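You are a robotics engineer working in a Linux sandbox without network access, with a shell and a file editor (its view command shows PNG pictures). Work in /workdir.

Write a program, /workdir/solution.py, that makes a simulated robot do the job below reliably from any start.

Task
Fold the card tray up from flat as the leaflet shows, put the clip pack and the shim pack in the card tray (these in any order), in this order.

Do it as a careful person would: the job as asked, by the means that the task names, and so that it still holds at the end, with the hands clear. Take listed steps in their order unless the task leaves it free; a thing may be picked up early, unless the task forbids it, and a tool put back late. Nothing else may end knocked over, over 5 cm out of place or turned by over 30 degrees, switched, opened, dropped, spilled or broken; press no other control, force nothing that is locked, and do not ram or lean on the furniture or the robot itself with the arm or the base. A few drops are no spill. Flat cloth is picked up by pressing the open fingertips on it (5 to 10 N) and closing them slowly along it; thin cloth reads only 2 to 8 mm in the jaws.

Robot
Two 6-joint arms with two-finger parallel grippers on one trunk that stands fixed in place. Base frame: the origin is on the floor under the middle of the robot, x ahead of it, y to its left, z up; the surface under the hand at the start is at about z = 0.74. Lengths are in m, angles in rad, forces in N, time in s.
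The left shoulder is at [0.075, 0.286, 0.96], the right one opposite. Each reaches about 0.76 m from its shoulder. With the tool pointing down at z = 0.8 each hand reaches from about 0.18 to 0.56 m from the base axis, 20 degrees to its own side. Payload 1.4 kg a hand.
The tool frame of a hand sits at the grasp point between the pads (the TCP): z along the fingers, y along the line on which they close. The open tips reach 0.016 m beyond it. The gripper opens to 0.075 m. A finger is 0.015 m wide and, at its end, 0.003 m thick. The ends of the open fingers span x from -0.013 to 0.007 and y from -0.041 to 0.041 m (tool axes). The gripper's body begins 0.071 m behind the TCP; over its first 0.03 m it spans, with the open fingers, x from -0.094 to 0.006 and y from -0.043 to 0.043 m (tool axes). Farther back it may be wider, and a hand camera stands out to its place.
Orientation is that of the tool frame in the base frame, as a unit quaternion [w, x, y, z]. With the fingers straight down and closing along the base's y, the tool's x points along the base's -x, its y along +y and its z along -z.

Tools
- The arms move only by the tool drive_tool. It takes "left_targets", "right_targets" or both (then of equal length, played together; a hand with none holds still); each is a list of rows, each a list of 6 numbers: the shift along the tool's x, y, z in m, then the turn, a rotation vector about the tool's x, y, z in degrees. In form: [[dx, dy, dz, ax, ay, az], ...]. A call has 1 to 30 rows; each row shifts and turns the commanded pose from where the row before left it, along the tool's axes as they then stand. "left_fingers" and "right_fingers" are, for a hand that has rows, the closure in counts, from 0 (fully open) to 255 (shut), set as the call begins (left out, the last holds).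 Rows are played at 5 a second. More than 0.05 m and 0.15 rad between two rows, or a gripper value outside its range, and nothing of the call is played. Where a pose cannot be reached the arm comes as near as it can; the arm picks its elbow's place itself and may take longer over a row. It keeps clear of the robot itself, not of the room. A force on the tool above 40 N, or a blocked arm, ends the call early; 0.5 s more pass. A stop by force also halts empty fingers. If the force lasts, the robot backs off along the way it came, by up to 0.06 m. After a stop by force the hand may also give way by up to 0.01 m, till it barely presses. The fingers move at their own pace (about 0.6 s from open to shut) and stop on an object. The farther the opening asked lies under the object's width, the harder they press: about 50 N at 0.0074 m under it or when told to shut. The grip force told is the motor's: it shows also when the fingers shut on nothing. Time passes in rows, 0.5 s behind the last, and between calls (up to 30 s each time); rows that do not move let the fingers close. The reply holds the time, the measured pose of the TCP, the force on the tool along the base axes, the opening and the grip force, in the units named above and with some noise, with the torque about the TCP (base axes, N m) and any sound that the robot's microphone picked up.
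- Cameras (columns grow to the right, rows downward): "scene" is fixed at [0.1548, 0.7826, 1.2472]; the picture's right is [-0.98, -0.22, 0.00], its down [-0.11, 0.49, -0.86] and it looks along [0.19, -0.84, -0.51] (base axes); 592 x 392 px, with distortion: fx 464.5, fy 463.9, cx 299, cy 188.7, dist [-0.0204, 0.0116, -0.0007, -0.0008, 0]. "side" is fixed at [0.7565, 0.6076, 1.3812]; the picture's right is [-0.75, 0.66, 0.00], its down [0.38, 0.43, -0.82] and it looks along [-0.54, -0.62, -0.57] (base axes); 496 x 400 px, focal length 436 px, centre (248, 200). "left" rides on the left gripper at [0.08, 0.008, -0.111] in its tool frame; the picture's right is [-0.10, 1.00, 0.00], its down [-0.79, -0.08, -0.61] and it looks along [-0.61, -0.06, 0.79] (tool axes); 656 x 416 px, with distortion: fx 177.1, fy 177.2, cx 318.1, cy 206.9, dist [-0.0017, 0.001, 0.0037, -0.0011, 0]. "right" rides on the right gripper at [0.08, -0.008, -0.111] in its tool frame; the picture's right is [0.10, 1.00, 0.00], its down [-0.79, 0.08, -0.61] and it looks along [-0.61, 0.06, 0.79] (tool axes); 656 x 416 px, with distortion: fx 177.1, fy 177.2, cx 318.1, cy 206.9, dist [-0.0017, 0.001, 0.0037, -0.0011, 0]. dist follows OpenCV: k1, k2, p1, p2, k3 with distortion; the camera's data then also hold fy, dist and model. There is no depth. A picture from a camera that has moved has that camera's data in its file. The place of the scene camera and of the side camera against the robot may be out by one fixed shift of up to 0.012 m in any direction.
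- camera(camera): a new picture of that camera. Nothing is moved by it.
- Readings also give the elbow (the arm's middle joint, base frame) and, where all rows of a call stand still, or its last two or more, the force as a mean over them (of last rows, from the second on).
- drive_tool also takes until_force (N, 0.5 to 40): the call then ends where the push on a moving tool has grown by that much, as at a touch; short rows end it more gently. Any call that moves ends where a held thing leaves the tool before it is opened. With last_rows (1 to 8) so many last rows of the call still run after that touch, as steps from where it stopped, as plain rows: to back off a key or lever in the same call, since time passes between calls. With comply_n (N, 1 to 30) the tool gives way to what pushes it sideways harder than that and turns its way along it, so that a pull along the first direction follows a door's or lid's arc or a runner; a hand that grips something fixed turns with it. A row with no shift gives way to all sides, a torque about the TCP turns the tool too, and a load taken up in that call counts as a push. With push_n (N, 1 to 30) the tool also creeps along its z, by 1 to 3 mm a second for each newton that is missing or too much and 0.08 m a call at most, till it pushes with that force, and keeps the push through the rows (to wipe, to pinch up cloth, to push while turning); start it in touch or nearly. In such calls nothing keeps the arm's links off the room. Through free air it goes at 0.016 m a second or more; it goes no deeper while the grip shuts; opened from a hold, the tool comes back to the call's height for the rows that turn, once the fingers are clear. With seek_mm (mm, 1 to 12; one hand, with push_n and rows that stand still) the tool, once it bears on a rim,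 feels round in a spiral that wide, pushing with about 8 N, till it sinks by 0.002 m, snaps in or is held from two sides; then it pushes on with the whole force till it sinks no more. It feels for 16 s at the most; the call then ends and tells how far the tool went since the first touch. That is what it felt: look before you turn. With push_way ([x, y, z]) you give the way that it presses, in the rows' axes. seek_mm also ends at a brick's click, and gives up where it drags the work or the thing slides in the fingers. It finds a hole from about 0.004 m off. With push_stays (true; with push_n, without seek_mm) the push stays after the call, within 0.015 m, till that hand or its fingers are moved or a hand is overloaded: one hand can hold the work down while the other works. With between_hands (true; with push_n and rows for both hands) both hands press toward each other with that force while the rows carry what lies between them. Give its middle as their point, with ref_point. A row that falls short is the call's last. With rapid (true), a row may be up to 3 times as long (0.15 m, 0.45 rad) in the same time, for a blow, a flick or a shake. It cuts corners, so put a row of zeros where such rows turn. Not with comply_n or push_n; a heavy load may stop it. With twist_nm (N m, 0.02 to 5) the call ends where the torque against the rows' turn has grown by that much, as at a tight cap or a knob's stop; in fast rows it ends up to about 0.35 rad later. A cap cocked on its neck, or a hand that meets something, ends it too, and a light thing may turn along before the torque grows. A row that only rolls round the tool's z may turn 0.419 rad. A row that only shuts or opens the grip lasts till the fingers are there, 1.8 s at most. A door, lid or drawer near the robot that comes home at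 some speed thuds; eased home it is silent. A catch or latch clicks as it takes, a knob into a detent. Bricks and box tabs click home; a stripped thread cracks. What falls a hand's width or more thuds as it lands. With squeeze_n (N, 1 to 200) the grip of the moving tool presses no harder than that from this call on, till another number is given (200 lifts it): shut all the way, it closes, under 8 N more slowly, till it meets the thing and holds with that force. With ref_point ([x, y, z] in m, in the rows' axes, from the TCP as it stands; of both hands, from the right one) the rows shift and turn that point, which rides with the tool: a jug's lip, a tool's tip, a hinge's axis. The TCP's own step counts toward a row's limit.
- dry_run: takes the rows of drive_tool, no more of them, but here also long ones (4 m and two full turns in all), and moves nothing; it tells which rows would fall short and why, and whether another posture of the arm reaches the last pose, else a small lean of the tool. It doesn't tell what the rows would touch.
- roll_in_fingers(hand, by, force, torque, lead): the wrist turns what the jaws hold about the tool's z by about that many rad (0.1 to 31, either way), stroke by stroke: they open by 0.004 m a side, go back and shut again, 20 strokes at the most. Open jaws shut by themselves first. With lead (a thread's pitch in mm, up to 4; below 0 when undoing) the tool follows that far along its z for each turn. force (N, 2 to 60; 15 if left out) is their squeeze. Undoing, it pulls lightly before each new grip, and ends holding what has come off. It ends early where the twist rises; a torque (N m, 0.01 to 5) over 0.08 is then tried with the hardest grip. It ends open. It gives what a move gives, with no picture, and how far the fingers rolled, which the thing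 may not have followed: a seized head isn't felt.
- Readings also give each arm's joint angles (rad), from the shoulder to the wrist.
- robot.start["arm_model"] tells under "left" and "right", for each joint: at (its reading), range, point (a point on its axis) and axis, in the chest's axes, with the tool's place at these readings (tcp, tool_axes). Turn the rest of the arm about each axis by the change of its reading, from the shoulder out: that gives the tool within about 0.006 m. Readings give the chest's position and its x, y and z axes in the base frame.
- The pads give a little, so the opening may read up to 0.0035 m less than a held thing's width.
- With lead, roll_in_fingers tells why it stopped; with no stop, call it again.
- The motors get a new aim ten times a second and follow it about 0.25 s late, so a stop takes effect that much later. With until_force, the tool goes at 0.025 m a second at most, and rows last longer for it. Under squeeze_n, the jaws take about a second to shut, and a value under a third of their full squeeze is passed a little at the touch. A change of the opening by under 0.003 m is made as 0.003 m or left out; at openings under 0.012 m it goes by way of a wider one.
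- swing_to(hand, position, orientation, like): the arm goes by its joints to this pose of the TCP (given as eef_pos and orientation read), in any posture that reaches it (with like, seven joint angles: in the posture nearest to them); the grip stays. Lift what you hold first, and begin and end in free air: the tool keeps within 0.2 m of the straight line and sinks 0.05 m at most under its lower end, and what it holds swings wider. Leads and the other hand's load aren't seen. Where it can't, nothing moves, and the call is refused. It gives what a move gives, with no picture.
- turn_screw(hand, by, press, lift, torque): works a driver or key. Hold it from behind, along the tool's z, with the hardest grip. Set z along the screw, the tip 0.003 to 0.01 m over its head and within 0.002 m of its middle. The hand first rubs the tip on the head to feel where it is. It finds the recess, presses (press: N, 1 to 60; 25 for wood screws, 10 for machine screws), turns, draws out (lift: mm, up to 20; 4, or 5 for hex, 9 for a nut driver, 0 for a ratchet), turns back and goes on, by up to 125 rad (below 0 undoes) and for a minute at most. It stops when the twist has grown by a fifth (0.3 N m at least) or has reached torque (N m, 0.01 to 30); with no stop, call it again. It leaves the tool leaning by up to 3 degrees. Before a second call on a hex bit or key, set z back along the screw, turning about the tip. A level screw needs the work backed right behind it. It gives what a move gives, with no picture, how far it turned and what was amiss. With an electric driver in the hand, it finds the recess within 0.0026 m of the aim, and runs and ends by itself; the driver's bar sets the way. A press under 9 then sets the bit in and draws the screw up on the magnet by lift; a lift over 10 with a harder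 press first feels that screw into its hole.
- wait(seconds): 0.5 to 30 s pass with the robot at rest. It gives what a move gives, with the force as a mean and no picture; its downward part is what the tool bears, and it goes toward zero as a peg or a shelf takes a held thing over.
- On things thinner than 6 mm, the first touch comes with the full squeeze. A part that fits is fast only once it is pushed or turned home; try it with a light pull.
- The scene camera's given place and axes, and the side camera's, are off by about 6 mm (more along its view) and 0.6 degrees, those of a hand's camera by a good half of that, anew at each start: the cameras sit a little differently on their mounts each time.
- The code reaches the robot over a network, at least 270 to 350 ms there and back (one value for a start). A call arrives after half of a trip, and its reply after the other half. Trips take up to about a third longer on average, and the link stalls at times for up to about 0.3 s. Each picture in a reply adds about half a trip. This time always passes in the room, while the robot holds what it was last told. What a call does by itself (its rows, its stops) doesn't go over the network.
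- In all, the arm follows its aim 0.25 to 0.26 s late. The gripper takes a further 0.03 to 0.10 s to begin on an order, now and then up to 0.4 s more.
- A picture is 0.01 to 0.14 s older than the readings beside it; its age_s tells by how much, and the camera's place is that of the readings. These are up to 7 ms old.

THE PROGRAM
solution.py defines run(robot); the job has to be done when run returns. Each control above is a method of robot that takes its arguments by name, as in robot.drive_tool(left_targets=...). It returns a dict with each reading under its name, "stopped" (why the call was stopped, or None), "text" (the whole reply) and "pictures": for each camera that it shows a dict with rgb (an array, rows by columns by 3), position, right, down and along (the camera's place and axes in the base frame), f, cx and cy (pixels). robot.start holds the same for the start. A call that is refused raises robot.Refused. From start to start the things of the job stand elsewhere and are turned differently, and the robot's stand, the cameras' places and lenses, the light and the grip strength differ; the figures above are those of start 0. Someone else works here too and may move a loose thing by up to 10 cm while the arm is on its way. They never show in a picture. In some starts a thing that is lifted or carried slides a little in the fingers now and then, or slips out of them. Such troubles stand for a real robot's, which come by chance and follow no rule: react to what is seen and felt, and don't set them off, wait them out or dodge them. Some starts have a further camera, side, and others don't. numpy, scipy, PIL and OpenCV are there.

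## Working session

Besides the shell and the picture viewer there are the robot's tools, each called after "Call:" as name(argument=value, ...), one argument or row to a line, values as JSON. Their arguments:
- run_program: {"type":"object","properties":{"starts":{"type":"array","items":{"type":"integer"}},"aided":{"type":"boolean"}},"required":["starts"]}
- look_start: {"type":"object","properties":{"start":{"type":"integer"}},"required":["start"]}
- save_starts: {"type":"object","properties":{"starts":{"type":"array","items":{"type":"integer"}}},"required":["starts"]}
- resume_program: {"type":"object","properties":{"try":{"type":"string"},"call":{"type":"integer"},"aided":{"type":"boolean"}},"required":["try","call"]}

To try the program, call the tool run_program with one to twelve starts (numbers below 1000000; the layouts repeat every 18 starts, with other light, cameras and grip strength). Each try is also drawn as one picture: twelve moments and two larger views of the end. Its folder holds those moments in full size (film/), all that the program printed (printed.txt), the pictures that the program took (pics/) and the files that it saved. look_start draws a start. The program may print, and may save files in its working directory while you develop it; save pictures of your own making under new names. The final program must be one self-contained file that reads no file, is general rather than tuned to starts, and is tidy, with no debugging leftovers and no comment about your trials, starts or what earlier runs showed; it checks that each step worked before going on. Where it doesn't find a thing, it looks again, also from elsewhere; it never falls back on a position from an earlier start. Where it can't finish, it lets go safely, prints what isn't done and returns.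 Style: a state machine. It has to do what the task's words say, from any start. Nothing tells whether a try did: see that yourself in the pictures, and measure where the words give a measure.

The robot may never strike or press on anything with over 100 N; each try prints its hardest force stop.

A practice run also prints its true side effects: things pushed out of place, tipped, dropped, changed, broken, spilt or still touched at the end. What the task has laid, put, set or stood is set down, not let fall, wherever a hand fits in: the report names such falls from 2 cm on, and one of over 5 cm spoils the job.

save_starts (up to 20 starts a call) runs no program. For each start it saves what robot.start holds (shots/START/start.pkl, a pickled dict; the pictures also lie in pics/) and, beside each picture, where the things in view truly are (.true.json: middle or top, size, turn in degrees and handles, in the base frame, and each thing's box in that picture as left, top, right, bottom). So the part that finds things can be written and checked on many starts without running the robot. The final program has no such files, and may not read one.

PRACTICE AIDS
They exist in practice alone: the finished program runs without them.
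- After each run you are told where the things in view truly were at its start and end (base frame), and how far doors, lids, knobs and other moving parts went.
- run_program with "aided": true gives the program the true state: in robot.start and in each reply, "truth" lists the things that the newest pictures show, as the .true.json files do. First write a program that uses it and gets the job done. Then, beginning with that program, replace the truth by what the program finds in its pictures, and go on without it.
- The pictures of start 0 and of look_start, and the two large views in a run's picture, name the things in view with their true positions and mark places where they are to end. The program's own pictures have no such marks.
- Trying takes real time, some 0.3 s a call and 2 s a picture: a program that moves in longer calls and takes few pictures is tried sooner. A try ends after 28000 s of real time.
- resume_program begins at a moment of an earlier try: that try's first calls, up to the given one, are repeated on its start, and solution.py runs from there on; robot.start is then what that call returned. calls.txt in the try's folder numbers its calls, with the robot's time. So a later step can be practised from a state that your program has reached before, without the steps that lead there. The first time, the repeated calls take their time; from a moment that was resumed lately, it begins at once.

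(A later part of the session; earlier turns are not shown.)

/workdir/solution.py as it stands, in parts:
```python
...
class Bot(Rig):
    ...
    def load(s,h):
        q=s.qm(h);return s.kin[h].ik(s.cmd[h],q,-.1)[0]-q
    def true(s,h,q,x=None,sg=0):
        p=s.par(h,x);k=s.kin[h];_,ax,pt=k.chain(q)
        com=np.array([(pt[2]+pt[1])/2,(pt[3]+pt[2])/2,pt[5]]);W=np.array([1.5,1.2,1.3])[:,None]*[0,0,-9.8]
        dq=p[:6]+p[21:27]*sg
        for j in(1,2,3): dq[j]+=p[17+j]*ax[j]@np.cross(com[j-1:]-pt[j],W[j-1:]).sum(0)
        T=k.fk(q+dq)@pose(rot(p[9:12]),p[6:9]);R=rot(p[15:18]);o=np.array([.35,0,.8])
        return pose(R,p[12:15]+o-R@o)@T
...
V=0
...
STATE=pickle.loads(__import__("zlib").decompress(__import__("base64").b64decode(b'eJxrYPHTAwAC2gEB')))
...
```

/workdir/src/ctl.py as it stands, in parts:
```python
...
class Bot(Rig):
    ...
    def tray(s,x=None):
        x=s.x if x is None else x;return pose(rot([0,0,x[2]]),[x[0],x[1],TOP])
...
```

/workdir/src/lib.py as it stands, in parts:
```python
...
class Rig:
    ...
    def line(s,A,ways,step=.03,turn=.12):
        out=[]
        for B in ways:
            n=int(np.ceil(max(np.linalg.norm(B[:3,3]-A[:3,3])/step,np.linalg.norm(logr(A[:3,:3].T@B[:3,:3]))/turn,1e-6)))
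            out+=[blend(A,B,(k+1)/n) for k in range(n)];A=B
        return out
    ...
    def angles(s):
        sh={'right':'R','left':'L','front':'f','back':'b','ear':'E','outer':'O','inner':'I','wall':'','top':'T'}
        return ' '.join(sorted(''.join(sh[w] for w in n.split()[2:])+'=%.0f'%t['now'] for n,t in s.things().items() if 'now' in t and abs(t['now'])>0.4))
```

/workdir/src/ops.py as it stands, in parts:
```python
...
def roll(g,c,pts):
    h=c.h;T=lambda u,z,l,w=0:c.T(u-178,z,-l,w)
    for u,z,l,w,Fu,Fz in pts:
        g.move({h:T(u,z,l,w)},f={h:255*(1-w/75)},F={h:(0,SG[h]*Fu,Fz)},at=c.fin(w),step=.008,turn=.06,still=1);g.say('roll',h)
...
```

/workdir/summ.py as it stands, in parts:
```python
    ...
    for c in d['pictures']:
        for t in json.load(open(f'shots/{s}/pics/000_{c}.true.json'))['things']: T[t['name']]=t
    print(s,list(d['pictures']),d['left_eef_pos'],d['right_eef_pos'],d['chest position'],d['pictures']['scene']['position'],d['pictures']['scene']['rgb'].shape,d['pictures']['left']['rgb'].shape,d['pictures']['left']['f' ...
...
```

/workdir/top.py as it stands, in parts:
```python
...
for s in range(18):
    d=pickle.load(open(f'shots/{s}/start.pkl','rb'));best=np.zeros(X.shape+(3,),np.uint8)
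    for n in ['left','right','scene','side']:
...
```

```bash
mkdir -p /workdir/p && cd /workdir/p && cat > a_geom.py <<'E'
"""Fold the card tray up from its blank, then put the clip pack and the shim pack into it.

Poses are 4x4 matrices in metres. The tray's frame lies in the middle of the top face of its
base, with X across the tray (away from the robot), Y along it (to the left) and Z up.
Points of the tray are written in millimetres and angles in degrees.
"""
import itertools

import cv2
import numpy as np
from scipy.optimize import least_squares, minimize
from scipy.spatial.transform import Rotation

HANDS = ('left', 'right')
SIGN = {'left': 1, 'right': -1}
OTHER = {'left': 'right', 'right': 'left'}
NEAR, FAR = -1, 1
TABLE = 0.74
CARD = 0.003
DOWN = np.diag([-1.0, 1.0, -1.0])
TIP = (0.0, 0.0, 0.016)
OPEN = 75.0


class Trouble(Exception):
    """A step went wrong in a way that calls for letting go and looking again."""


# ---------------------------------------------------------------- geometry

def pose(R=np.eye(3), p=(0, 0, 0)):
    T = np.eye(4)
    T[:3, :3], T[:3, 3] = R, p
    return T


def rot(vector):
    return Rotation.from_rotvec(vector).as_matrix()


def rotvec(R):
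    return Rotation.from_matrix(R).as_rotvec()


def Rx(degrees):
    return rot([np.radians(degrees), 0, 0])


def Ry(degrees):
    return rot([0, np.radians(degrees), 0])


def Rz(degrees):
    return rot([0, 0, np.radians(degrees)])


def sind(degrees):
    return np.sin(np.radians(degrees))


def cosd(degrees):
    return np.cos(np.radians(degrees))


def inv(T):
    return pose(T[:3, :3].T, -T[:3, :3].T @ T[:3, 3])


def apply(T, points):
    return np.asarray(points, float) @ T[:3, :3].T + T[:3, 3]


def from_axes(axes, position):
    u, _, v = np.linalg.svd(np.array(axes, float).T)
    return pose(u @ v, position)


def from_six(six):
    return pose(rot(six[3:6]), six[:3])


def to_six(T):
    return np.r_[T[:3, 3], rotvec(T[:3, :3])]


def flat_pose(x, y, yaw, z=TABLE + CARD):
    return pose(Rz(yaw), (x, y, z))


def yaw_of(T):
    return np.degrees(np.arctan2(T[1, 0], T[0, 0]))


def wrap(degrees, period=180):
    return (degrees + period / 2) % period - period / 2


def raised(T, height):
    return pose(p=(0, 0, height / 1000)) @ T


def interpolate(start, ways, step, turn):
    """Poses along straight lines through ways, at most step (m) and turn (rad) apart."""
    out = []
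    for end in ways:
        shift, spin = end[:3, 3] - start[:3, 3], rotvec(start[:3, :3].T @ end[:3, :3])
        n = int(np.ceil(max(np.linalg.norm(shift) / step, np.linalg.norm(spin) / turn, 1e-6)))
        out += [pose(start[:3, :3] @ rot(spin * k / n), start[:3, 3] + shift * k / n) for k in range(1, n + 1)]
        start = end
    return out


def tool(point, yaw=0, rx=0, ry=0, at=TIP):
    """The downward tool with its point `at` on `point` (mm), turned by yaw, then leant about X and Y."""
    R = Ry(ry) @ Rx(rx) @ Rz(yaw) @ DOWN
    return pose(R, np.array(point) / 1000 - R @ np.array(at))


class Kinematics:
    """The six moving joints of one arm, as robot.start describes them."""
    MOVING = [0, 1, 3, 4, 5, 6]

    def __init__(self, model, chest):
        self.zero, self.limits, points, axes = (
            np.array(model[key], float)[self.MOVING] for key in ('at', 'range', 'point', 'axis'))
        self.points = points + chest
        self.axes = axes / np.linalg.norm(axes, axis=1)[:, None]
        self.skews = [np.cross(np.eye(3), axis) for axis in self.axes]
        self.tool = from_axes(model['tool_axes'], np.array(model['tcp']) + chest)

    def chain(self, q):
        """The tool's pose, and each joint's axis and a point on it."""
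        T, link = np.eye(4), np.eye(4)
        axes, points = np.zeros((6, 3)), np.zeros((6, 3))
        for i, (turn, K) in enumerate(zip(q - self.zero, self.skews)):
            axes[i] = T[:3, :3] @ self.axes[i]
            points[i] = T[:3, :3] @ self.points[i] + T[:3, 3]
            link[:3, :3] = np.eye(3) + np.sin(turn) * K + (1 - np.cos(turn)) * K @ K
            link[:3, 3] = self.points[i] - link[:3, :3] @ self.points[i]
            T = T @ link
        return T @ self.tool, axes, points

    def forward(self, q):
        return self.chain(q)[0]

    def jacobian(self, q):
        T, axes, points = self.chain(q)
        return T, np.vstack([np.cross(axes, T[:3, 3] - points).T, axes.T])

    def inverse(self, goal, q, margin=-0.1, turn_weight=0.2):
        """Joint angles near q for the goal, and the shift and turn that remain."""
        weight = np.array([1, 1, 1] + [turn_weight] * 3)
        for _ in range(60):
            T, J = self.jacobian(q)
            error = np.r_[goal[:3, 3] - T[:3, 3], rotvec(goal[:3, :3] @ T[:3, :3].T)]
            J = J * weight[:, None]
            free = np.ones(6)
            for _ in range(2):
                dq = np.linalg.solve((J * free).T @ (J * free) + 1e-5 * np.eye(6), free * (J.T @ (error * weight)))
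                free *= ~((q <= self.limits[:, 0] + margin) & (dq < 0) | (q >= self.limits[:, 1] - margin) & (dq > 0))
            if np.abs(dq).max() < 5e-5:
                break
            q = np.clip(q + dq * min(1, 0.4 / np.abs(dq).max()),
                        self.limits[:, 0] + margin, self.limits[:, 1] - margin)
        return q, np.linalg.norm(error[:3]), np.linalg.norm(error[3:])


E
cat > b_tray.py <<'E'
# ---------------------------------------------------------------- the tray's blank

WALL_CREASE, WALL_HEIGHT = 66.5, 61.5
EAR_CREASE = 105.0
OUTER_CREASE, TOP_CREASE, INNER_CREASE, FLAP_END = 108.2, 171.3, 178.0, 237.3
FOLDS = ([('wall', side) for side in (NEAR, FAR)]
         + [('ear', side, end) for side in (NEAR, FAR) for end in (1, -1)]
         + [(part, end) for end in (1, -1) for part in ('outer', 'top', 'inner')])
FLAT = dict.fromkeys(FOLDS, 0.0)


def hinge(R, x, y):
    """The turn R about the point (x, y) of the blank's middle plane."""
    point = np.array([x / 1000, y / 1000, -CARD / 2])
    return pose(R, point - R @ point)


def panels(angles):
    """Corners (m) of every panel at these fold angles. A panel's crease joins its last and first corner."""
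    def corners(T, outline):
        return apply(T, np.c_[np.array(outline) / 1000, np.full(len(outline), -CARD / 2)])

    def strip(T, end, near, far, near_half, far_half):
        return corners(T, [(-near_half, end * near), (-far_half, end * far), (far_half, end * far),
                           (near_half, end * near)])

    out = {'base': strip(np.eye(4), 1, -OUTER_CREASE, OUTER_CREASE, WALL_CREASE, WALL_CREASE)}
    for side in (NEAR, FAR):
        T = hinge(Ry(-side * angles['wall', side]), side * WALL_CREASE, 0)
        rim = WALL_CREASE + WALL_HEIGHT
        out['wall', side] = corners(T, [(side * x, y * EAR_CREASE) for x, y in
                                        ((WALL_CREASE, -1), (rim, -1), (rim, 1), (WALL_CREASE, 1))])
        for end in (1, -1):
            ear = [(126.3, EAR_CREASE), (123, 141.5), (110.6, 165.5), (71, 165.5), (70, EAR_CREASE)]
            out['ear', side, end] = corners(T @ hinge(Rx(end * angles['ear', side, end]), 0, end * EAR_CREASE),
                                            [(side * x, end * y) for x, y in ear])
    for end in (1, -1):
        T = np.eye(4)
        for part, near, far, halves in (('outer', OUTER_CREASE, TOP_CREASE, (67.7, 67.7)),
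                                        ('top', TOP_CREASE, INNER_CREASE, (64.2, 64.2)),
                                        ('inner', INNER_CREASE, FLAP_END, (64.2, 61))):
            T = T @ hinge(Rx(end * angles[part, end]), 0, end * near)
            out[part, end] = strip(T, end, near, far, *halves)
    return out


def draw_blank():
    """The flat blank at 1 px/mm, rows along Y: 1 on bare card, 0 on the table, the slots and the printed frame."""
    half, fine = np.array([150, 260]), 8
    picture = np.zeros((2 * half[::-1] + 1) * fine, np.float32)

    def pixels(points):
        return [np.round((np.array(points) + half) * fine + (fine - 1) / 2).astype(np.int32)]

    for corners in panels(FLAT).values():
        cv2.fillPoly(picture, pixels(corners[:, :2] * 1000), 1)
    frame = []
    for sx, sy in ((1, 1), (-1, 1), (-1, -1), (1, -1)):
        for y0, y1, x0, x1, value in ((98.7, 103.3, 21.3, 49, 0), (237, 240.5, 25, 45, 1)):
            cv2.fillPoly(picture, pixels(np.array([(x0, y0), (x0, y1), (x1, y1), (x1, y0)]) * (sx, sy)), value)
        frame += [(sx * (46.4 + 6 * cosd(a)), sy * (79.2 + 6 * sind(a))) for a in np.linspace(0, 90, 6)[::sx * sy]]
    cv2.polylines(picture, pixels(frame), True, 0, int(1.6 * fine))
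    return cv2.resize(picture, None, fx=1 / fine, fy=1 / fine, interpolation=cv2.INTER_AREA)


E
cat > c_vis.py <<'E'
# ---------------------------------------------------------------- pictures

CARD_WARMTH = 0.37


def blur(image, sigma):
    return cv2.GaussianBlur(image, (0, 0), sigma)


def disc(size):
    return cv2.getStructuringElement(cv2.MORPH_ELLIPSE, (size, size))


def grid(half_x, half_y, step):
    """Points (m) of a level plane as a picture, rows along Y; the arguments are in mm."""
    x, y = np.meshgrid(np.arange(-half_x, half_x + step / 2, step), np.arange(-half_y, half_y + step / 2, step))
    return np.stack([x, y, 0 * x], -1) / 1000


class View:
    """A picture, its lens, and its colours measured against the grey of the room."""

    def __init__(self, picture):
        self.lens = picture
        self.pose = from_axes([picture[key] for key in ('right', 'down', 'along')], picture['position'])
        red, green, blue = np.log(picture['rgb'].astype(np.float32) + 3).transpose(2, 0, 1)
        self.light = (red + green + blue) / 3
        warm, greenish = red - blue, green - (red + blue) / 2
        soft_warm, soft_light = blur(warm, 1.5), blur(self.light, 1.5)
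        bright = (soft_light > np.percentile(soft_light, 90) - 0.9) & (picture['rgb'].max(2) < 250)
        grey = np.percentile(soft_warm[bright], 30)
        for _ in range(3):
            neutral = bright & (np.abs(soft_warm - grey) < 0.15)
            grey = np.median(soft_warm[neutral])
        self.warm, self.greenish = warm - grey, greenish - np.median(greenish[neutral])
        self.card = np.where(blur(self.greenish, 1) < 0.2, self.warm / CARD_WARMTH, 0).astype(np.float32)
        dark = (soft_warm - grey < CARD_WARMTH / 2) & (soft_light < np.median(soft_light[neutral]) - 0.5)
        dark = cv2.morphologyEx(dark.astype(np.uint8), cv2.MORPH_OPEN, disc(7))
        self.clear = 1 - cv2.dilate(dark, disc(9)).astype(np.float32)

    def project(self, points):
        """Pixels of points that are given in the camera's frame."""
        lens = self.lens
        depth = np.maximum(points[..., 2], 1e-3)
        x, y = points[..., 0] / depth, points[..., 1] / depth
        k1, k2, p1, p2, k3 = lens.get('dist', np.zeros(5))
        r = np.minimum(x * x + y * y, 6)
        scale = 1 + r * (k1 + r * (k2 + r * k3))
        xs, ys = np.clip(x, -3, 3), np.clip(y, -3, 3)
        return np.stack([lens['f'] * (x * scale + 2 * p1 * xs * ys + p2 * (r + 2 * xs * xs)) + lens['cx'],
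                         lens.get('fy', lens['f']) * (y * scale + p1 * (r + 2 * ys * ys) + 2 * p2 * xs * ys)
                         + lens['cy']], -1)

    def sample(self, T, points, *maps):
        """The maps' values at a grid of points, which T takes into the camera's frame."""
        at = self.project(apply(T, points)).astype(np.float32)
        return [cv2.remap(m, at[..., 0], at[..., 1], cv2.INTER_LINEAR) for m in maps]


def match(evidence, template, yaws, step):
    """Slide and turn a template over the evidence; both are centred pictures with step mm a pixel.

    Gives the best score and the template's pose against the evidence's centre.
    """
    size = int(np.hypot(*template.shape)) | 1
    padded = cv2.copyMakeBorder(evidence, *[size // 2] * 4, cv2.BORDER_CONSTANT)
    centre = (np.array(template.shape[::-1]) - 1) / 2
    best = (-np.inf, None)
    for yaw in yaws:
        turn = cv2.getRotationMatrix2D(tuple(centre), -float(yaw), 1)
        turn[:, 2] += size // 2 - centre
        _, score, _, at = cv2.minMaxLoc(
            cv2.matchTemplate(padded, cv2.warpAffine(template, turn, (size, size)), cv2.TM_CCORR))
        if score > best[0]:
            x, y = (at - (np.array(evidence.shape[::-1]) - 1) / 2) * step / 1000
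            best = (score, flat_pose(x, y, yaw, 0))
    return best


def shrink(image, step):
    """Every step-th pixel of a centred picture, smoothed, with the centre kept."""
    rows, columns = (np.array(image.shape) // 2) % step
    return np.ascontiguousarray(blur(image, step / 2)[rows::step, columns::step])


def find_blank(sights, blank, span, yaws):
    """Search (view, frame) pairs for the blank's outline; gives the share matched and its pose in the frame."""
    step = 5
    points = grid(*span, step)
    votes, weight = 0, 0
    for view, T in sights:
        card, clear = view.sample(T, points, np.clip(blur(view.card, 1), 0, 1), view.clear)
        votes, weight = votes + clear * (2 * card - 1), weight + clear
    inside = shrink(cv2.copyMakeBorder(blank, *[20] * 4, cv2.BORDER_CONSTANT), step)
    template = 2 * inside - cv2.dilate(inside, disc(15))
    score, found = match(votes / np.maximum(weight, 1), template, yaws, step)
    return score / np.abs(template).sum(), found


def align(view, T, template, sigmas, mask=1.0, prior=(0.02, 0.1)):
    """Refine the pose T (in the camera's frame) of a flat template, 1 px/mm, from coarse to fine.

    Gives the pose, the correlation reached and the information matrix of the pose.
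    """
    points = grid(*np.array(template.shape[::-1]) // 2, 1)
    card = np.clip(view.card, -0.3, 1.3)
    for sigma in sigmas:
        seen, clear = view.sample(T, points, card, view.clear)
        clear = ((clear > 0.99) * mask).astype(np.float32)
        cover = blur(clear, sigma)
        seen, wanted = (blur(image * clear, sigma) / (cover + 1e-4) for image in (seen, template))
        used = np.zeros(clear.shape, bool)
        stride = max(1, int(sigma / 1.5))
        used[::stride, ::stride] = True
        used &= (cover > 0.8) & (clear > 0)
        if used.sum() < 100:
            return T, 0.0, None
        gy, gx = (g[used] for g in np.gradient((seen + wanted) / 2, 0.001))
        x, y, _ = points[used].T
        eye = inv(T)[:3, 3]
        gz = (gx * (x - eye[0]) + gy * (y - eye[1])) / eye[2]
        J = np.stack([gx, gy, gz, gz * y, -gz * x, gy * x - gx * y, -wanted[used], -np.ones(len(x)), -x, -y], 1)
        error = (wanted - seen)[used]
        trust = 10 / (1 + ((points[used] - eye) ** 2).sum(1) / 0.15 ** 2)
        weight = trust
        for _ in range(3):
            information = (J.T * weight) @ J + np.diag([prior[0] ** -2] * 3 + [prior[1] ** -2] * 3 + [10, 10, 1, 1])
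            change = np.linalg.solve(information, (J.T * weight) @ error)
            weight = trust / (1 + ((error - J @ change) / 0.15) ** 2)
        T = T @ from_six(change)
    return T, np.nan_to_num(np.corrcoef(seen[used], wanted[used])[0, 1]), information[:6, :6]


def find_fingertip(view, guess, along):
    """The pixel of a dark finger's end near guess, or None; along is the finger's way in the picture."""
    fine = 4
    across = np.array([-along[1], along[0]])
    a, b = np.meshgrid(np.arange(-20 * fine, 20 * fine + 1) / fine, np.arange(-18 * fine, 26 * fine + 1) / fine)
    at = (guess + a[..., None] * across - b[..., None] * along).astype(np.float32)
    patch = cv2.remap(np.exp(view.light), at[..., 0], at[..., 1], cv2.INTER_CUBIC)
    finger, ground = np.percentile(patch[-6 * fine:], 8), np.median(patch[:20 * fine])
    count, labels = cv2.connectedComponents((patch < (finger + ground) / 2).astype(np.uint8))
    roots = np.bincount(labels[-1], minlength=count) * (np.arange(count) > 0)
    if ground < 1.5 * finger or not roots.any():
        return None
    shape = labels == roots.argmax()
    top = np.argmax(shape.sum(1) >= 1.5 * fine)
    end = shape[top + 2 * fine:top + 5 * fine]
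    if top < 2 or not end.size or not 3 * fine < end.sum(1).mean() < 10 * fine:
        return None
    return guess + a[0][np.nonzero(end)[1]].mean() * across - b[top, 0] * along


E
cat > d_rig.py <<'E'
# ---------------------------------------------------------------- the robot

STIFFNESS = np.array([80, 80, 80, 10, 10, 10.0])
FRICTION_LAG = np.array([0.005, 0.023, 0.015, 0.015, 0.013, 0.012])
LINK_WEIGHTS = np.array([1.5, 1.2, 1.3])[:, None] * [0, 0, -9.8]
# Spread of an arm's errors: joint zeros, flange (shift, turn), shoulder (shift, turn), sag, play.
ARM_SPREAD = np.r_[0.02, 0.025, 0.025, 0.03, 0.03, 0.04, [0.004] * 3, [0.02] * 3, [0.005] * 3, [0.012] * 3,
                   0.004, 0.006, 0.012, 0.004, 0.002, 0.002, 0.003, 0.003, 0.003]
ARM_DRIFT = np.r_[[0.001] * 3, [0.002] * 3, np.zeros(21)]
FINGER_ENDS = np.array([[0.006, 0.0392, 0.0155], [0.006, -0.0392, 0.0155]])


class Arm:
    """One soft arm: what it reads, what it was told, and how its true pose differs from both."""

    def __init__(self, hand, start):
        self.hand = hand
        self.kin = Kinematics(start['arm_model'][hand], np.array(start['chest position']))
        self.errors = np.zeros(len(ARM_SPREAD))
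        self.lag = np.array([0.85 * FRICTION_LAG, -0.85 * FRICTION_LAG])
        self.sightings = ([], [])
        self.fingers = np.eye(4)
        self.read(start)
        self.mount = inv(View(start['pictures'][hand]).pose) @ self.reading
        self.command = self.reading
        self.relax()

    def read(self, reply):
        self.reading = pose(Rotation.from_quat(np.roll(reply[self.hand + '_orientation'], -1)).as_matrix(),
                            reply[self.hand + '_eef_pos'])
        self.q = self.kin.inverse(self.reading, np.array(reply[self.hand + '_joint angles'])[self.kin.MOVING])[0]
        self.gap = 1000 * reply[self.hand + '_grip_width']

    def relax(self):
        """Take the present pose as the goal, with no push."""
        self.goal, self.aim = self.now(), self.q
        self.way, self.push = np.zeros(6), np.zeros(6)

    def flange(self, q, errors, strain=0):
        """The tool's pose as its camera's mount has it, for joint readings q and these errors."""
        _, axes, points = self.kin.chain(q)
        masses = np.array([(points[1] + points[2]) / 2, (points[2] + points[3]) / 2, points[5]])
        dq = errors[:6] + errors[21:] * strain
        for j in (1, 2, 3):
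            dq[j] += errors[17 + j] * axes[j] @ np.cross(masses[j - 1:] - points[j], LINK_WEIGHTS[j - 1:]).sum(0)
        middle = pose(p=(0.35, 0, 0.8))
        return middle @ from_six(errors[12:18]) @ inv(middle) @ self.kin.forward(q + dq) @ from_six(errors[6:12])

    def strain(self):
        return np.tanh((self.kin.inverse(self.command, self.q)[0] - self.q) / 0.005)

    def now(self):
        return self.flange(self.q, self.errors, self.strain()) @ self.fingers

    def solve(self, T, q, margin=0.05):
        """Joint readings that truly put the fingertip at T, and the turn (rad) it had to give up for that."""
        tip = pose(p=TIP)
        for _ in range(2):
            goal = self.kin.forward(q) @ inv(self.flange(q, self.errors) @ self.fingers) @ T
            q, shift, turn = self.kin.inverse(goal, q, margin)
            if shift > 0.001:
                for _ in range(2):
                    offset = self.kin.forward(q)[:3, :3] @ tip[:3, 3]
                    q, shift, turn = self.kin.inverse(pose(goal[:3, :3], apply(goal, TIP) - offset), q, margin, 0.02)
        return q, (turn if shift < 0.003 else np.inf)

    def plan(self, path, push=None):
        """Commanded poses for a true path; they lead by the joints' lag and by what it takes to push."""
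        before, out = self.push, []
        push = before if push is None else push
        aim, way = self.aim, self.way
        for i, T in enumerate(path):
            q, turn = self.solve(T, aim)
            if turn > 0.17:
                raise Trouble('the %s hand cannot reach' % self.hand)
            aim, way = q, np.clip(way + (q - aim) / 0.003, -1, 1)
            wrench = before + (push - before) * min(1, (i + 1) / min(len(path), 4))
            lead = np.abs(way) * np.where(way > 0, *self.lag) + self.kin.jacobian(q)[1].T @ wrench / STIFFNESS
            out.append(self.kin.forward(np.clip(q + lead, *self.kin.limits.T)))
        self.goal, self.aim, self.way, self.push = path[-1], aim, way, push
        return out

    def learn_lag(self):
        """After a move through free air, what is left of the way is the joints' lag."""
        rest = np.clip(self.aim - self.q, -0.04, 0.04)
        self.lag += 0.6 * rest * np.array([self.way > 0.9, self.way < -0.9])

    def sight_fingers(self, view):
        """Find the open fingers' ends in a picture, and from them the fingers' place against the camera."""
        if self.gap < OPEN - 1:
            return
        for end, found in zip(FINGER_ENDS, self.sightings):
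            guess, behind = view.project(apply(self.mount, [end, end - (0.003, 0, 0.01)]))
            pixel = find_fingertip(view, guess, (guess - behind) / np.linalg.norm(guess - behind))
            if pixel is not None:
                found.append(pixel)
        if all(self.sightings):
            pixels = [np.median(found, 0) for found in self.sightings]

            def misfit(six):
                seen = view.project(apply(self.mount @ from_six(six), FINGER_ENDS))
                return np.r_[(seen - pixels).ravel() / 0.3, six[:3] / 0.003, six[3:] / 0.006]
            self.fingers = from_six(least_squares(misfit, np.zeros(6), x_scale=0.003).x)


class Rig:
    """Both arms and the tray's pose, estimated together from the hand cameras' pictures."""

    def __init__(self, robot):
        self.robot = robot
        self.arms = {hand: Arm(hand, robot.start) for hand in HANDS}
        self.tray = np.eye(4)
        self.spread = np.diag(np.r_[0.05, 0.05, 0.2, ARM_SPREAD, ARM_SPREAD] ** 2)
        self.clicks = 0

    def take(self, reply):
        for arm in self.arms.values():
            arm.read(reply)
        self.clicks += sum(line.count('click') for line in reply['text'].splitlines() if 'heard' in line)
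        return reply

    def wait(self, seconds):
        self.take(self.robot.wait(seconds=seconds))

    def view(self, camera):
        return View(self.robot.camera(camera=camera)['pictures'][camera])

    def camera_pose(self, hand):
        arm = self.arms[hand]
        return arm.flange(arm.q, arm.errors, arm.strain()) @ inv(arm.mount)

    def here(self, hand):
        """The tool's true pose in the tray's frame."""
        return inv(self.tray) @ self.arms[hand].now()

    def aimed(self, hand):
        """The tool's goal in the tray's frame."""
        return inv(self.tray) @ self.arms[hand].goal

    def loosen(self, by=0.03):
        """The tray may have moved by about this much."""
        self.spread[:3, :3] += np.diag([by, by, 6 * by]) ** 2

    def fuse(self, hand, seen, information):
        """Kalman update with the tray's pose as seen by this hand's camera; False if it cannot be right."""
        arm, n = self.arms[hand], len(ARM_SPREAD)
        first = 3 + n * HANDS.index(hand)
        columns = np.r_[0:3, first:first + n]
        strain = arm.strain()

        def moved(change):
            return pose(rot([0, 0, change[2]]) @ self.tray[:3, :3], self.tray[:3, 3] + [change[0], change[1], 0])

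        def expect(change):
            return arm.mount @ inv(arm.flange(arm.q, arm.errors + change[3:], strain)) @ moved(change)

        self.spread[columns[3:], columns[3:]] += ARM_DRIFT ** 2
        noise = np.linalg.inv(information) + np.diag([0.0005] * 3 + [0.003] * 3) ** 2
        change, J = np.zeros(len(self.spread)), np.zeros((6, len(self.spread)))
        for _ in range(3):
            base = to_six(inv(seen) @ expect(change[columns]))
            J[:, columns] = np.array([to_six(inv(seen) @ expect(change[columns] + 1e-5 * unit)) - base
                                      for unit in np.eye(len(columns))]).T / 1e-5
            surprise = J @ change - base
            doubt = np.linalg.inv(J @ self.spread @ J.T + noise)
            gain = self.spread @ J.T @ doubt
            change = gain @ surprise
        self.surprise = surprise @ doubt @ surprise
        if self.surprise > 60:
            return False
        self.spread = self.spread - gain @ J @ self.spread
        self.tray = moved(change)
        for i, name in enumerate(HANDS):
            self.arms[name].errors = self.arms[name].errors + change[3 + n * i:3 + n * (i + 1)]
        return True

    def move(self, ways, step=25, turn=0.1, gap=None, push=None, at=TIP, still=0, free=False, frame=None, **options):
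        """Move hands through poses of the frame (the tray's by default), step mm a row.

        gap is the jaws' opening in mm, push the force at the tool's point `at` once it is there.
        With free, the move ends in free air and teaches the arm's lag.
        """
        frame = self.tray if frame is None else frame
        paths = {}
        for hand, way in ways.items():
            arm = self.arms[hand]
            way = [frame @ T for T in np.reshape(way, (-1, 4, 4))]
            wrench = None
            if push is not None:
                force = frame[:3, :3] @ np.array(push, float)
                wrench = np.r_[force, np.cross(way[-1][:3, :3] @ np.array(at), force)]
            path = arm.plan(interpolate(arm.goal, way, step / 1000, turn), wrench)
            paths[hand] = path + path[-1:] * still
        if gap is not None:
            options.update({hand + '_fingers': int(np.clip(255 * (1 - gap / OPEN), 0, 255)) for hand in ways})
            options.setdefault('squeeze_n', 200)
        self.play(paths, options)
        for hand in ways if free else ():
            self.arms[hand].learn_lag()

    def play(self, paths, options):
        """Play commanded poses; after a grip that lost its touch the rest of them is still played."""
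        for _ in range(12):
            rows = {}
            for hand in paths:
                paths[hand] = interpolate(self.arms[hand].command, paths[hand], 0.049, 0.145)
            count = min(30, max(map(len, paths.values())))
            for hand, path in paths.items():
                arm = self.arms[hand]
                poses = [arm.command] + (path + path[-1:] * count)[:count]
                steps = [to_six(inv(a) @ b) for a, b in zip(poses, poses[1:])]
                rows[hand + '_targets'] = [np.r_[s[:3], np.degrees(s[3:])].tolist() for s in steps]
            try:
                reply = self.take(self.robot.drive_tool(**rows, **options))
            except self.robot.Refused as refusal:
                raise Trouble(str(refusal))
            stopped = reply['stopped'] or ('out of reach' if 'out of reach' in reply['text'] else None)
            for hand, path in paths.items():
                arm = self.arms[hand]
                arm.command = arm.reading if stopped else path[min(count, len(path)) - 1]
            if stopped and 'held thing' not in stopped:
                raise Trouble(stopped)
            if stopped:
                words = stopped.split()
                count = int(words[words.index('row') + 1]) - 1 if 'row' in words else count - 1
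            if all(len(path) <= count for path in paths.values()):
                return
            paths = {hand: path[min(count, len(path) - 1):] for hand, path in paths.items()}


E
grep -h "STOP\|  ! " ../runs/*/printed.txt | sed 's/[0-9]\+/N/g' | sort | uniq -c | sort -rn | cut -c1-330 | head -20
```

```text
     19   ! N stops so far: N, the hardest at N N
     13   ! N left hand out of reach, approached as far as the arm can: row N (row N: the arm would meet the other arm; short by N.N m and N.N rad)
     12   ! N left joints allow a turn about the tool's z of: [N.N, -N.N]
     11 STOP N stopped in row N (left hand): the held thing left the tool; the commanded pose is now the measured one
      7   ! N right joints allow a turn about the tool's z of: [N.N, -N.N]
      6 STOP N stopped in row N (right hand): the arm was blocked (hand on something outside); the commanded pose is now the measured one
      6 STOP N stopped in row N (left hand): the arm was blocked (hand on something outside); the commanded pose is now the measured one
      5   ! N stops so far: N
      4   ! N left hand out of reach, approached as far as the arm can: row N (row N: the arm would meet the robot's body; short by N.N m and N.N rad)
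      3   ! N right hand out of reach, approached as far as the arm can: row N (row N: the arm would meet the other arm; short by N.N m and N.N rad)
      2 STOP N stopped in row N (right hand): the force on the tool passed its limit at N N (the readings are from after the stop); the commanded pose is now the measured one
      2   ! N heard: click, click
      1   ! N the left forearm leant on something, up to N N
```

```bash
cd /workdir/p && python3 - <<'P'
s=open('d_rig.py').read()
s=s.replace("""        return View(self.robot.camera(camera=camera)['pictures'][camera])

    def camera_pose(self, hand):
        arm = self.arms[hand]
        return arm.flange(arm.q, arm.errors, arm.strain()) @ inv(arm.mount)
""","""        \"\"\"A new picture; a hand camera's pose is corrected for the arm's errors.\"\"\"
        view = View(self.robot.camera(camera=camera)['pictures'][camera])
        if camera in HANDS:
            arm = self.arms[camera]
            arm.q = arm.kin.inverse(view.pose @ arm.mount, arm.q)[0]
            view.pose = self.camera_pose(camera)
        return view

    def camera_pose(self, hand):
        arm = self.arms[hand]
        return arm.flange(arm.q, arm.errors, arm.strain()) @ inv(arm.mount)
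""")
s=s.replace("""    def learn_lag(self):""","""    def fits(self, *poses):
        \"\"\"Whether the hand reaches all these poses with ease and stays clear of the trunk.\"\"\"
        q = self.aim
        for T in poses:
            q, turn = self.solve(T, q, 0.13)
            points = apply(T, HAND_CORNERS)
            if turn > 0.01 or np.maximum(points[:, 0] - TRUNK_FRONT, points[:, 2] - TRUNK_TOP).min() < 0:
                return False
        return True

    def learn_lag(self):""")
s=s.replace("""

class Arm:""","""
HAND_CORNERS = np.array([(x, side * y, z) for side in (1, -1) for x, y, z in (
    (0, 0.04, 0.016), (-0.098, 0.045, -0.06), (0.007, 0.045, -0.06), (0.1, 0.022, -0.098), (0.105, 0.022, -0.15),
    (-0.06, 0.04, -0.17))])
TRUNK_FRONT, TRUNK_TOP = 0.17, 0.92


class Arm:""",1)
open('d_rig.py','w').write(s)
P
cat > e_eyes.py <<'E'
# ---------------------------------------------------------------- looking

class Eyes:
    """Keeps track of the tray: its pose, its folds and the print on its base."""

    def __init__(self, rig):
        self.rig = rig
        self.blank = draw_blank()
        self.print = None
        self.angles = dict(FLAT)

    def flat(self):
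        return self.angles == FLAT

    def find(self, views):
        """Search the whole bench for the flat blank."""
        bench = flat_pose(0.42, 0, 0)
        share, found = find_blank([(view, inv(view.pose) @ bench) for view in views], self.blank,
                                  (420, 650), np.arange(-90, 90, 4))
        self.share = share
        if share > 0.4:
            self.rig.tray = bench @ found
            self.rig.loosen()
        return share > 0.4

    def look(self, hand):
        """Measure the tray's pose with this hand's camera. Gives the picture, or None if it is not seen."""
        view = self.rig.view(hand)
        self.rig.arms[hand].sight_fingers(view)
        expected = inv(view.pose) @ self.rig.tray
        for search in (False, True):
            T = expected
            if search:
                T = T @ find_blank([(view, T)], self.blank, (300, 400), np.arange(-32, 33, 4))[1]
            T, quality, information = align(view, T, self.blank, [12, 12, 8, 8, 5, 5, 3, 2, 1.5, 1])
            self.quality = quality
            if quality < 0.85:
                continue
            for _ in range(2):
                if self.rig.fuse(hand, T, information):
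                    view.pose, view.tray = self.rig.camera_pose(hand), T
                    return view
                self.rig.loosen(0.1)
        return None


E
cat > g_job.py <<'E'
# ---------------------------------------------------------------- the job

BASE = pose()


def rest_pose(hand):
    return tool((300, SIGN[hand] * 300, 905), -SIGN[hand] * 20)


class Job:
    def __init__(self, robot):
        self.rig = Rig(robot)
        self.eyes = Eyes(self.rig)
        self.fixed_cameras = [name for name in robot.start['pictures'] if name not in HANDS]

    def rest(self, *hands):
        self.rig.move({hand: rest_pose(hand) for hand in hands}, 40, 0.14, gap=OPEN, frame=BASE, free=True)

    def survey(self):
        rig = self.rig
        self.views = []
        for x, y, z, yaw, ry in ((300, 330, 935, 35, 0), (330, 170, 935, 0, 0), (400, 200, 920, -25, 0)):
            rig.move({h: tool((x, SIGN[h] * y, z), -SIGN[h] * yaw, 0, ry) for h in HANDS}, 40, 0.14, gap=OPEN,
                     frame=BASE, free=True)
            if not self.views:
                self.views = [rig.view(name) for name in self.fixed_cameras]
            self.views += [rig.view(hand) for hand in HANDS]
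            if self.eyes.find(self.views):
                for hand in HANDS:
                    self.eyes.look(hand)

    def drag(self, target):
        """Slide the tray towards the target with a closed finger of each hand pressed on it."""
        rig, flat = self.rig, self.eyes.flat()
        way = to_six(inv(rig.tray) @ target)
        way = from_six(way / max(1, np.linalg.norm(way[:3]) / 0.15, abs(way[5]) / 0.45))
        touch = {}
        for hand in HANDS:
            s = SIGN[hand]
            options = (itertools.product((-10, -25, 0, -38), (0, -50, 50, -100, 100), (130,), (0, 45, 80)) if flat
                       else itertools.product((-10, -20, -30), (-15, -35), (70,), (0,)))
            for ry, x, y, yaw in options:
                T = tool((x, s * y, -1), -s * yaw, -s * 15, ry)
                if rig.arms[hand].fits(*[rig.tray @ A @ raised(T, z) for A in (pose(), way) for z in (0, 85)]):
                    touch[hand] = T
                    break
            else:
                raise Trouble('the tray is out of reach')
        rig.move({hand: raised(T, 85) for hand, T in touch.items()}, 35, 0.14, free=True)
        before = rig.tray
        for hand in HANDS:
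            self.eyes.look(hand)
        if np.linalg.norm(rig.tray[:3, 3] - before[:3, 3]) > 0.025:
            return
        rig.move({hand: raised(T, 10) for hand, T in touch.items()}, 15, gap=0)
        rig.move(touch, 3, push=(0, 0, -5))
        start = [apply(rig.arms[hand].now(), TIP) for hand in HANDS]
        pull = 1.5 * way[:2, 3] / max(np.linalg.norm(way[:2, 3]), 0.01)
        touch = {hand: way @ T for hand, T in touch.items()}
        rig.move(touch, 10, 0.05, push=(*pull, -5), still=1)
        end = [apply(rig.arms[hand].now(), TIP) for hand in HANDS]
        rig.move(touch, push=(0, 0, -4), still=1)
        rig.move({hand: [raised(T, 12), raised(T, 85)] for hand, T in touch.items()}, 12, push=(0, 0, 0))
        rig.move({hand: raised(T, 85) for hand, T in touch.items()}, gap=OPEN, still=2)
        start, end = (flat_pose(*(a + b)[:2] / 2, np.degrees(np.arctan2(*(a - b)[1::-1]))) for a, b in (start, end))
        rig.tray = end @ inv(start) @ rig.tray
        rig.loosen()
        for hand in HANDS:
            self.eyes.look(hand)

    def calibrate(self):
        rig = self.rig
        self.rest(*HANDS)
        for hand in HANDS:
            s = SIGN[hand]
            for x, y, z, yaw, lean, ry in ((-10, 200, 55, 0, 45, 0), (-10, 190, 35, 0, 0, 0), (0, 140, 50, 90, 35, 0),
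                                           (-90, 70, 35, 90, 10, 0), (80, 70, 40, 90, 20, -15),
                                           (-15, 50, 40, 0, 15, -15), (20, 40, 80, 10, 0, 0)):
                T = tool((x, s * y, z), -s * yaw, -s * lean, ry)
                if rig.arms[hand].fits(rig.tray @ T):
                    rig.move({hand: T}, 35, 0.14, free=True)
                    self.eyes.look(hand)
            self.rest(hand)


E
cat > z_dev.py <<'E'

# ================================================================ development harness
import pickle, copy, time
np.set_printoptions(precision=4, suppress=True, linewidth=200)
class Dev:
    n=0;log=[];states={};truth=None;last={};J=None;V=1;r=None
    @staticmethod
    def things(): return {t['name']:t for t in Dev.truth or []}
    @staticmethod
    def angles():
        sh={'right':'R','left':'L','front':'f','back':'b','ear':'E','outer':'O','inner':'I','wall':'','top':'T'}
        return ' '.join(sorted(''.join(sh[w] for w in n.split()[2:])+'=%.0f'%t['now'] for n,t in Dev.things().items() if 'now' in t and abs(t['now'])>1.4))
    @staticmethod
    def off():
        t=Dev.things().get('card tray');T=Dev.J.rig.tray
        return '' if not t else 'tray(%.0f %.0f %.0f)%s off(%.0f %.0f %.0f)'%(*np.array(t['centre'][:2])*1000,wrap(t['yaw']+90),' TILT%d'%t['tilt'] if t['tilt'] else '',*(T[:2,3]-t['centre'][:2])*1000,wrap(yaw_of(T)-t['yaw']-90))
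L1=lambda v:'('+' '.join('%.0f'%x for x in v)+')'
class Proxy:
    def __init__(s,robot): s.robot=robot;s.start=robot.start;s.Refused=robot.Refused;Dev.truth=robot.start.get('truth');Dev.r=robot.start
    def __getattr__(s,k):
        def f(**a):
            r=getattr(s.robot,k)(**a);Dev.n+=1;Dev.truth=r.get('truth') or Dev.truth
            if k!='camera':
                Dev.r=r;Dev.log.append(dict(kind=k,n=Dev.n,a={i:v for i,v in a.items() if 'targets' not in i},r={i:v for i,v in r.items() if i!='pictures'}))
                if r['stopped'] and (Dev.V>1 or 'held thing' not in r['stopped']): print('STOP',Dev.n,r['stopped'][:110])
                for l in r['text'].split('\n'):
                    if not l.startswith(('t:','left_','right_','chest','stops so')) and 'joints allow' not in l and l.strip() and not (r['stopped'] and r['stopped'] in l): print('  !',Dev.n,l[:200])
            else: Dev.log.append(dict(kind='cam',n=Dev.n,name=a['camera'],c=r['pictures'][a['camera']],truth=r.get('truth')))
            return r
        return f
def say(tag,*hs,v=1):
    if Dev.V<v: return
    g=Dev.J.rig;R=g.tray[:3,:3].T
    print(tag,Dev.n,*['%s p%s e%s F%s w%.1f'%(h[0],L1(1000*apply(g.here(h),TIP)),L1(1000*(apply(g.here(h),TIP)-apply(g.aimed(h),TIP))),L1(R@np.array(Dev.r[h+'_ft_force'])),g.arms[h].gap) for h in hs],'|',Dev.angles(),Dev.off())
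def mark(name):
    J=Dev.J;d=lambda o,*ex:{k:v for k,v in o.__dict__.items() if k not in ex}
    Dev.states[name]=copy.deepcopy(dict(n=Dev.n,job=d(J,'rig','eyes','views','hands'),rig=d(J.rig,'robot','arms'),eyes=d(J.eyes,'rig'),arms={h:dict(d(a,'kin'),kin=a.kin.__dict__) for h,a in J.rig.arms.items()}))
    if Dev.V>0: print('MARK',name,Dev.n)
def restore(robot,st):
    J=Job.__new__(Job);J.__dict__.update(st['job']);J.rig=Rig.__new__(Rig);J.rig.__dict__.update(st['rig']);J.rig.robot=robot;J.rig.arms={}
    for h,a in st['arms'].items():
        A=J.rig.arms[h]=Arm.__new__(Arm);A.__dict__.update(a);A.kin=Kinematics.__new__(Kinematics);A.kin.__dict__.update(a['kin'])
    J.eyes=Eyes.__new__(Eyes);J.eyes.__dict__.update(st['eyes']);J.eyes.rig=J.rig;Dev.n=st['n']
    if 'Hands' in globals(): J.hands=Hands(J.rig,J.eyes)
    return J
_look=Eyes.look
def _l(s,hand,*a,**k):
    b=s.rig.here(hand);T0=s.rig.tray;cam=s.rig.camera_pose(hand);a0=dict(s.angles);v=_look(s,hand,*a,**k);e=[e for e in Dev.log if e['kind']=='cam'][-1]
    e.update(before=inv(cam)@T0,after=inv(s.rig.camera_pose(hand))@s.rig.tray,seen=v and v.tray,tray=s.rig.tray,angles0=a0,angles=dict(s.angles),gap=s.rig.arms[hand].gap)
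    if Dev.V>0: print('look',hand[0],Dev.n,'ok' if v else 'FAILED','q%.2f s%.0f'%(s.quality,getattr(s.rig,'surprise',0)),'tip',L1(1000*(apply(s.rig.here(hand),TIP)-apply(b,TIP))),Dev.off())
    return v
Eyes.look=_l
def run(robot):
    robot=Proxy(robot);t0=time.process_time();Dev.J=J=restore(robot,STATE) if STATE else Job(robot)
    try: job(J)
    except Trouble as e: print('TROUBLE',e)
    finally:
        mark('end');print('cpu %.0f'%(time.process_time()-t0));pickle.dump(Dev.states,open('states.pkl','wb'));pickle.dump(dict(log=Dev.log,print=J.eyes.print),open('log.pkl','wb'))
E
cd /workdir && cat > mk2.sh <<'E'
#!/bin/bash
# usage: mk2.sh exp [rundir mark]
cd /workdir; python3 - "$@" <<'P'
import sys,pickle,base64,zlib,glob
s=''.join(open(n).read() for n in sorted(glob.glob('p/[a-z]_*.py')))
st=None
if len(sys.argv)>2:
    r=glob.glob('runs/%s_*'%sys.argv[2])[0];st=pickle.load(open(r+'/states.pkl','rb'))[sys.argv[3]];print('resume',r,'call',st['n'])
s+='STATE=pickle.loads(__import__("zlib").decompress(__import__("base64").b64decode(%r)))\n'%base64.b64encode(zlib.compress(pickle.dumps(st)))
s+=open(f'x/{sys.argv[1]}.py').read();open('solution.py','w').write(s);compile(s,'s','exec')
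P
E
chmod +x mk2.sh; mkdir -p x; cat > x/cal.py <<'E'
def job(J):
    J.survey();print('share %.2f'%J.eyes.share,Dev.off());mark('survey')
    T=J.rig.tray;W=flat_pose(np.clip(T[0,3]-.07,.385,.425),np.clip(T[1,3],-.03,.07),0)
    for k in range(4):
        d=to_six(inv(W)@J.rig.tray)
        if abs(d[0])<.01 and abs(d[1])<.02 and abs(d[5])<.06: break
        J.drag(W)
    mark('dragged');J.calibrate();mark('cal')
    for h,a in J.rig.arms.items(): print(h,[len(x) for x in a.sightings],to_six(a.fingers),a.lag.round(3).tolist())
E
./mk2.sh cal && cat > /tmp/t1.py <<'P'
exec(open('/workdir/solution.py').read())
import json
for s in range(0,36,1):
    d=pickle.load(open(f'shots/{s}/start.pkl','rb'));T={}
    for c in d['pictures']:
        for t in json.load(open(f'shots/{s}/pics/000_{c}.true.json'))['things']: T[t['name']]=t
    class R: start=d
    t0=time.time();J=Job(R);Dev.J=J;Dev.truth=list(T.values());V={n:View(c) for n,c in d['pictures'].items()};o=[]
    for ns in(['scene','left','right'],['left'],['right'],['scene']):
        ok=J.eyes.find([V[n] for n in ns]);o.append('%.2f %-16s'%(J.eyes.share,Dev.off().split('off')[1] if ok else ''))
    print(s,*o,'%.1fs'%(time.time()-t0))
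P
python3 /tmp/t1.py
```

```text
0 0.67 (-2 -18 -1)      0.77 (-2 -23 -5)      0.57 (-2 -33 -1)      0.87 (3 22 -1)        0.6s
1 0.53 (-12 -8 1)       0.69 (-17 -8 1)       0.58 (3 -58 1)        0.75 (68 -18 1)       0.5s
2 0.44 (-2 15 -2)       0.48 (-12 25 -2)      0.47 (13 15 -2)       0.30                  0.6s
3 0.54 (-29 1 -2)       0.69 (-39 6 -2)       0.32                  0.46 (-4 -9 -2)       0.5s
4 0.72 (-0 -11 0)       0.46 (-0 4 0)         0.77 (-0 -16 0)       0.58 (-10 -6 0)       0.6s
5 0.36                  0.30                  0.56 (-6 -17 -2)      0.35                  0.6s
6 0.78 (-13 -15 -2)     0.74 (-23 -10 -6)     0.82 (-13 -10 2)      0.80 (-3 -25 -2)      0.7s
7 0.48 (-9 -4 2)        0.50 (-19 16 -2)      0.35                  0.51 (-9 -14 -2)      0.5s
8 0.58 (11 7 -3)        0.65 (-14 47 -3)      0.75 (11 7 -3)        0.61 (21 -28 5)       0.5s
9 0.60 (1 -6 3)         0.83 (-14 -1 -1)      0.68 (21 -6 -1)       0.49 (41 -46 -1)      0.7s
10 0.70 (6 5 0)          0.71 (11 -5 4)        0.69 (11 15 -4)       0.46 (1 15 4)         0.7s
11 0.71 (5 2 -1)         0.73 (5 2 -1)         0.57 (15 17 -5)       0.67 (5 -3 -1)        0.7s
12 0.56 (-12 -26 -3)     0.80 (-32 -21 -3)     0.44 (3 14 1)         0.77 (-2 -31 1)       0.7s
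13 0.51 (15 -6 2)        0.73 (20 -1 6)        0.46 (-35 -6 2)       0.39                  0.7s
14 0.74 (21 -30 0)       0.65 (11 20 4)        0.75 (21 -30 -4)      0.79 (11 -25 0)       0.7s
15 0.61 (13 0 1)         0.55 (63 70 21)       0.56 (8 5 1)          0.76 (18 -10 1)       0.6s
16 0.61 (14 -10 4)       0.65 (-26 30 -4)      0.56 (19 -5 -4)       0.66 (19 -10 4)       0.7s
17 0.63 (-0 -4 -1)       0.80 (-5 -4 -1)       0.64 (-0 11 3)        0.63 (20 -44 3)       0.8s
18 0.72 (3 -13 -1)       0.83 (3 -18 -5)       0.84 (8 2 -1)         0.70 (3 -48 -1)       0.8s
19 0.58 (-2 7 1)         0.70 (-12 7 1)        0.42 (13 -48 1)       0.67 (8 7 1)          0.7s
20 0.42 (-7 15 -2)       0.48 (-17 25 -2)      0.30                  0.48 (-7 20 -2)       0.7s
21 0.62 (-9 6 2)         0.70 (-34 16 -2)      0.48 (1 16 -2)        0.67 (6 -14 -2)       0.7s
22 0.73 (-0 -6 0)        0.75 (-10 9 0)        0.77 (-5 -21 4)       0.74 (10 -11 0)       0.6s
23 0.35                  0.23                  0.51 (-2 -22 -2)      0.45 (-2 -2 -2)       0.6s
24 0.81 (-8 -10 -2)      0.79 (-13 -10 -6)     0.82 (-8 -10 2)       0.69 (-3 0 -2)        0.5s
25 0.50 (1 -34 2)        0.49 (-24 11 -2)      0.35                  0.67 (1 -29 2)        0.7s
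26 0.71 (16 -18 1)       0.72 (21 -18 1)       0.66 (1 -8 -3)        0.70 (6 -43 1)        0.5s
27 0.57 (11 -11 -1)      0.55 (-14 9 -1)       0.62 (26 -6 -1)       0.54 (11 -16 -1)      0.6s
28 0.66 (16 -5 0)        0.66 (11 -10 4)       0.73 (11 5 -4)        0.64 (16 -35 0)       0.6s
29 0.75 (10 -3 -1)       0.80 (5 2 3)          0.57 (20 12 -5)       0.79 (10 -23 -1)      0.6s
30 0.42 (-2 9 1)         0.61 (-32 -11 1)      0.27                  0.49 (8 14 1)         0.6s
31 0.45 (15 -21 6)       0.68 (20 -31 6)       0.40 (-40 -11 2)      0.52 (15 4 2)         0.6s
32 0.65 (11 5 0)         0.62 (11 10 4)        0.47 (16 -25 -4)      0.58 (16 5 0)         0.8s
33 0.60 (-2 -15 1)       0.65 (43 15 1)        0.61 (8 0 -3)         0.80 (-12 -30 1)      0.5s
34 0.56 (9 -5 4)         0.69 (-21 15 -8)      0.57 (29 0 -4)        0.43 (14 -20 0)       0.6s
35 0.52 (-5 -24 7)       0.82 (-5 6 -1)        0.46 (-20 -74 -1)     0.75 (20 -34 3)       0.5s
```

```bash
cd /workdir && sed -i 's/share > 0.4/share > 0.3/' p/e_eyes.py && ./mk2.sh cal
```

```text
(no output)
```

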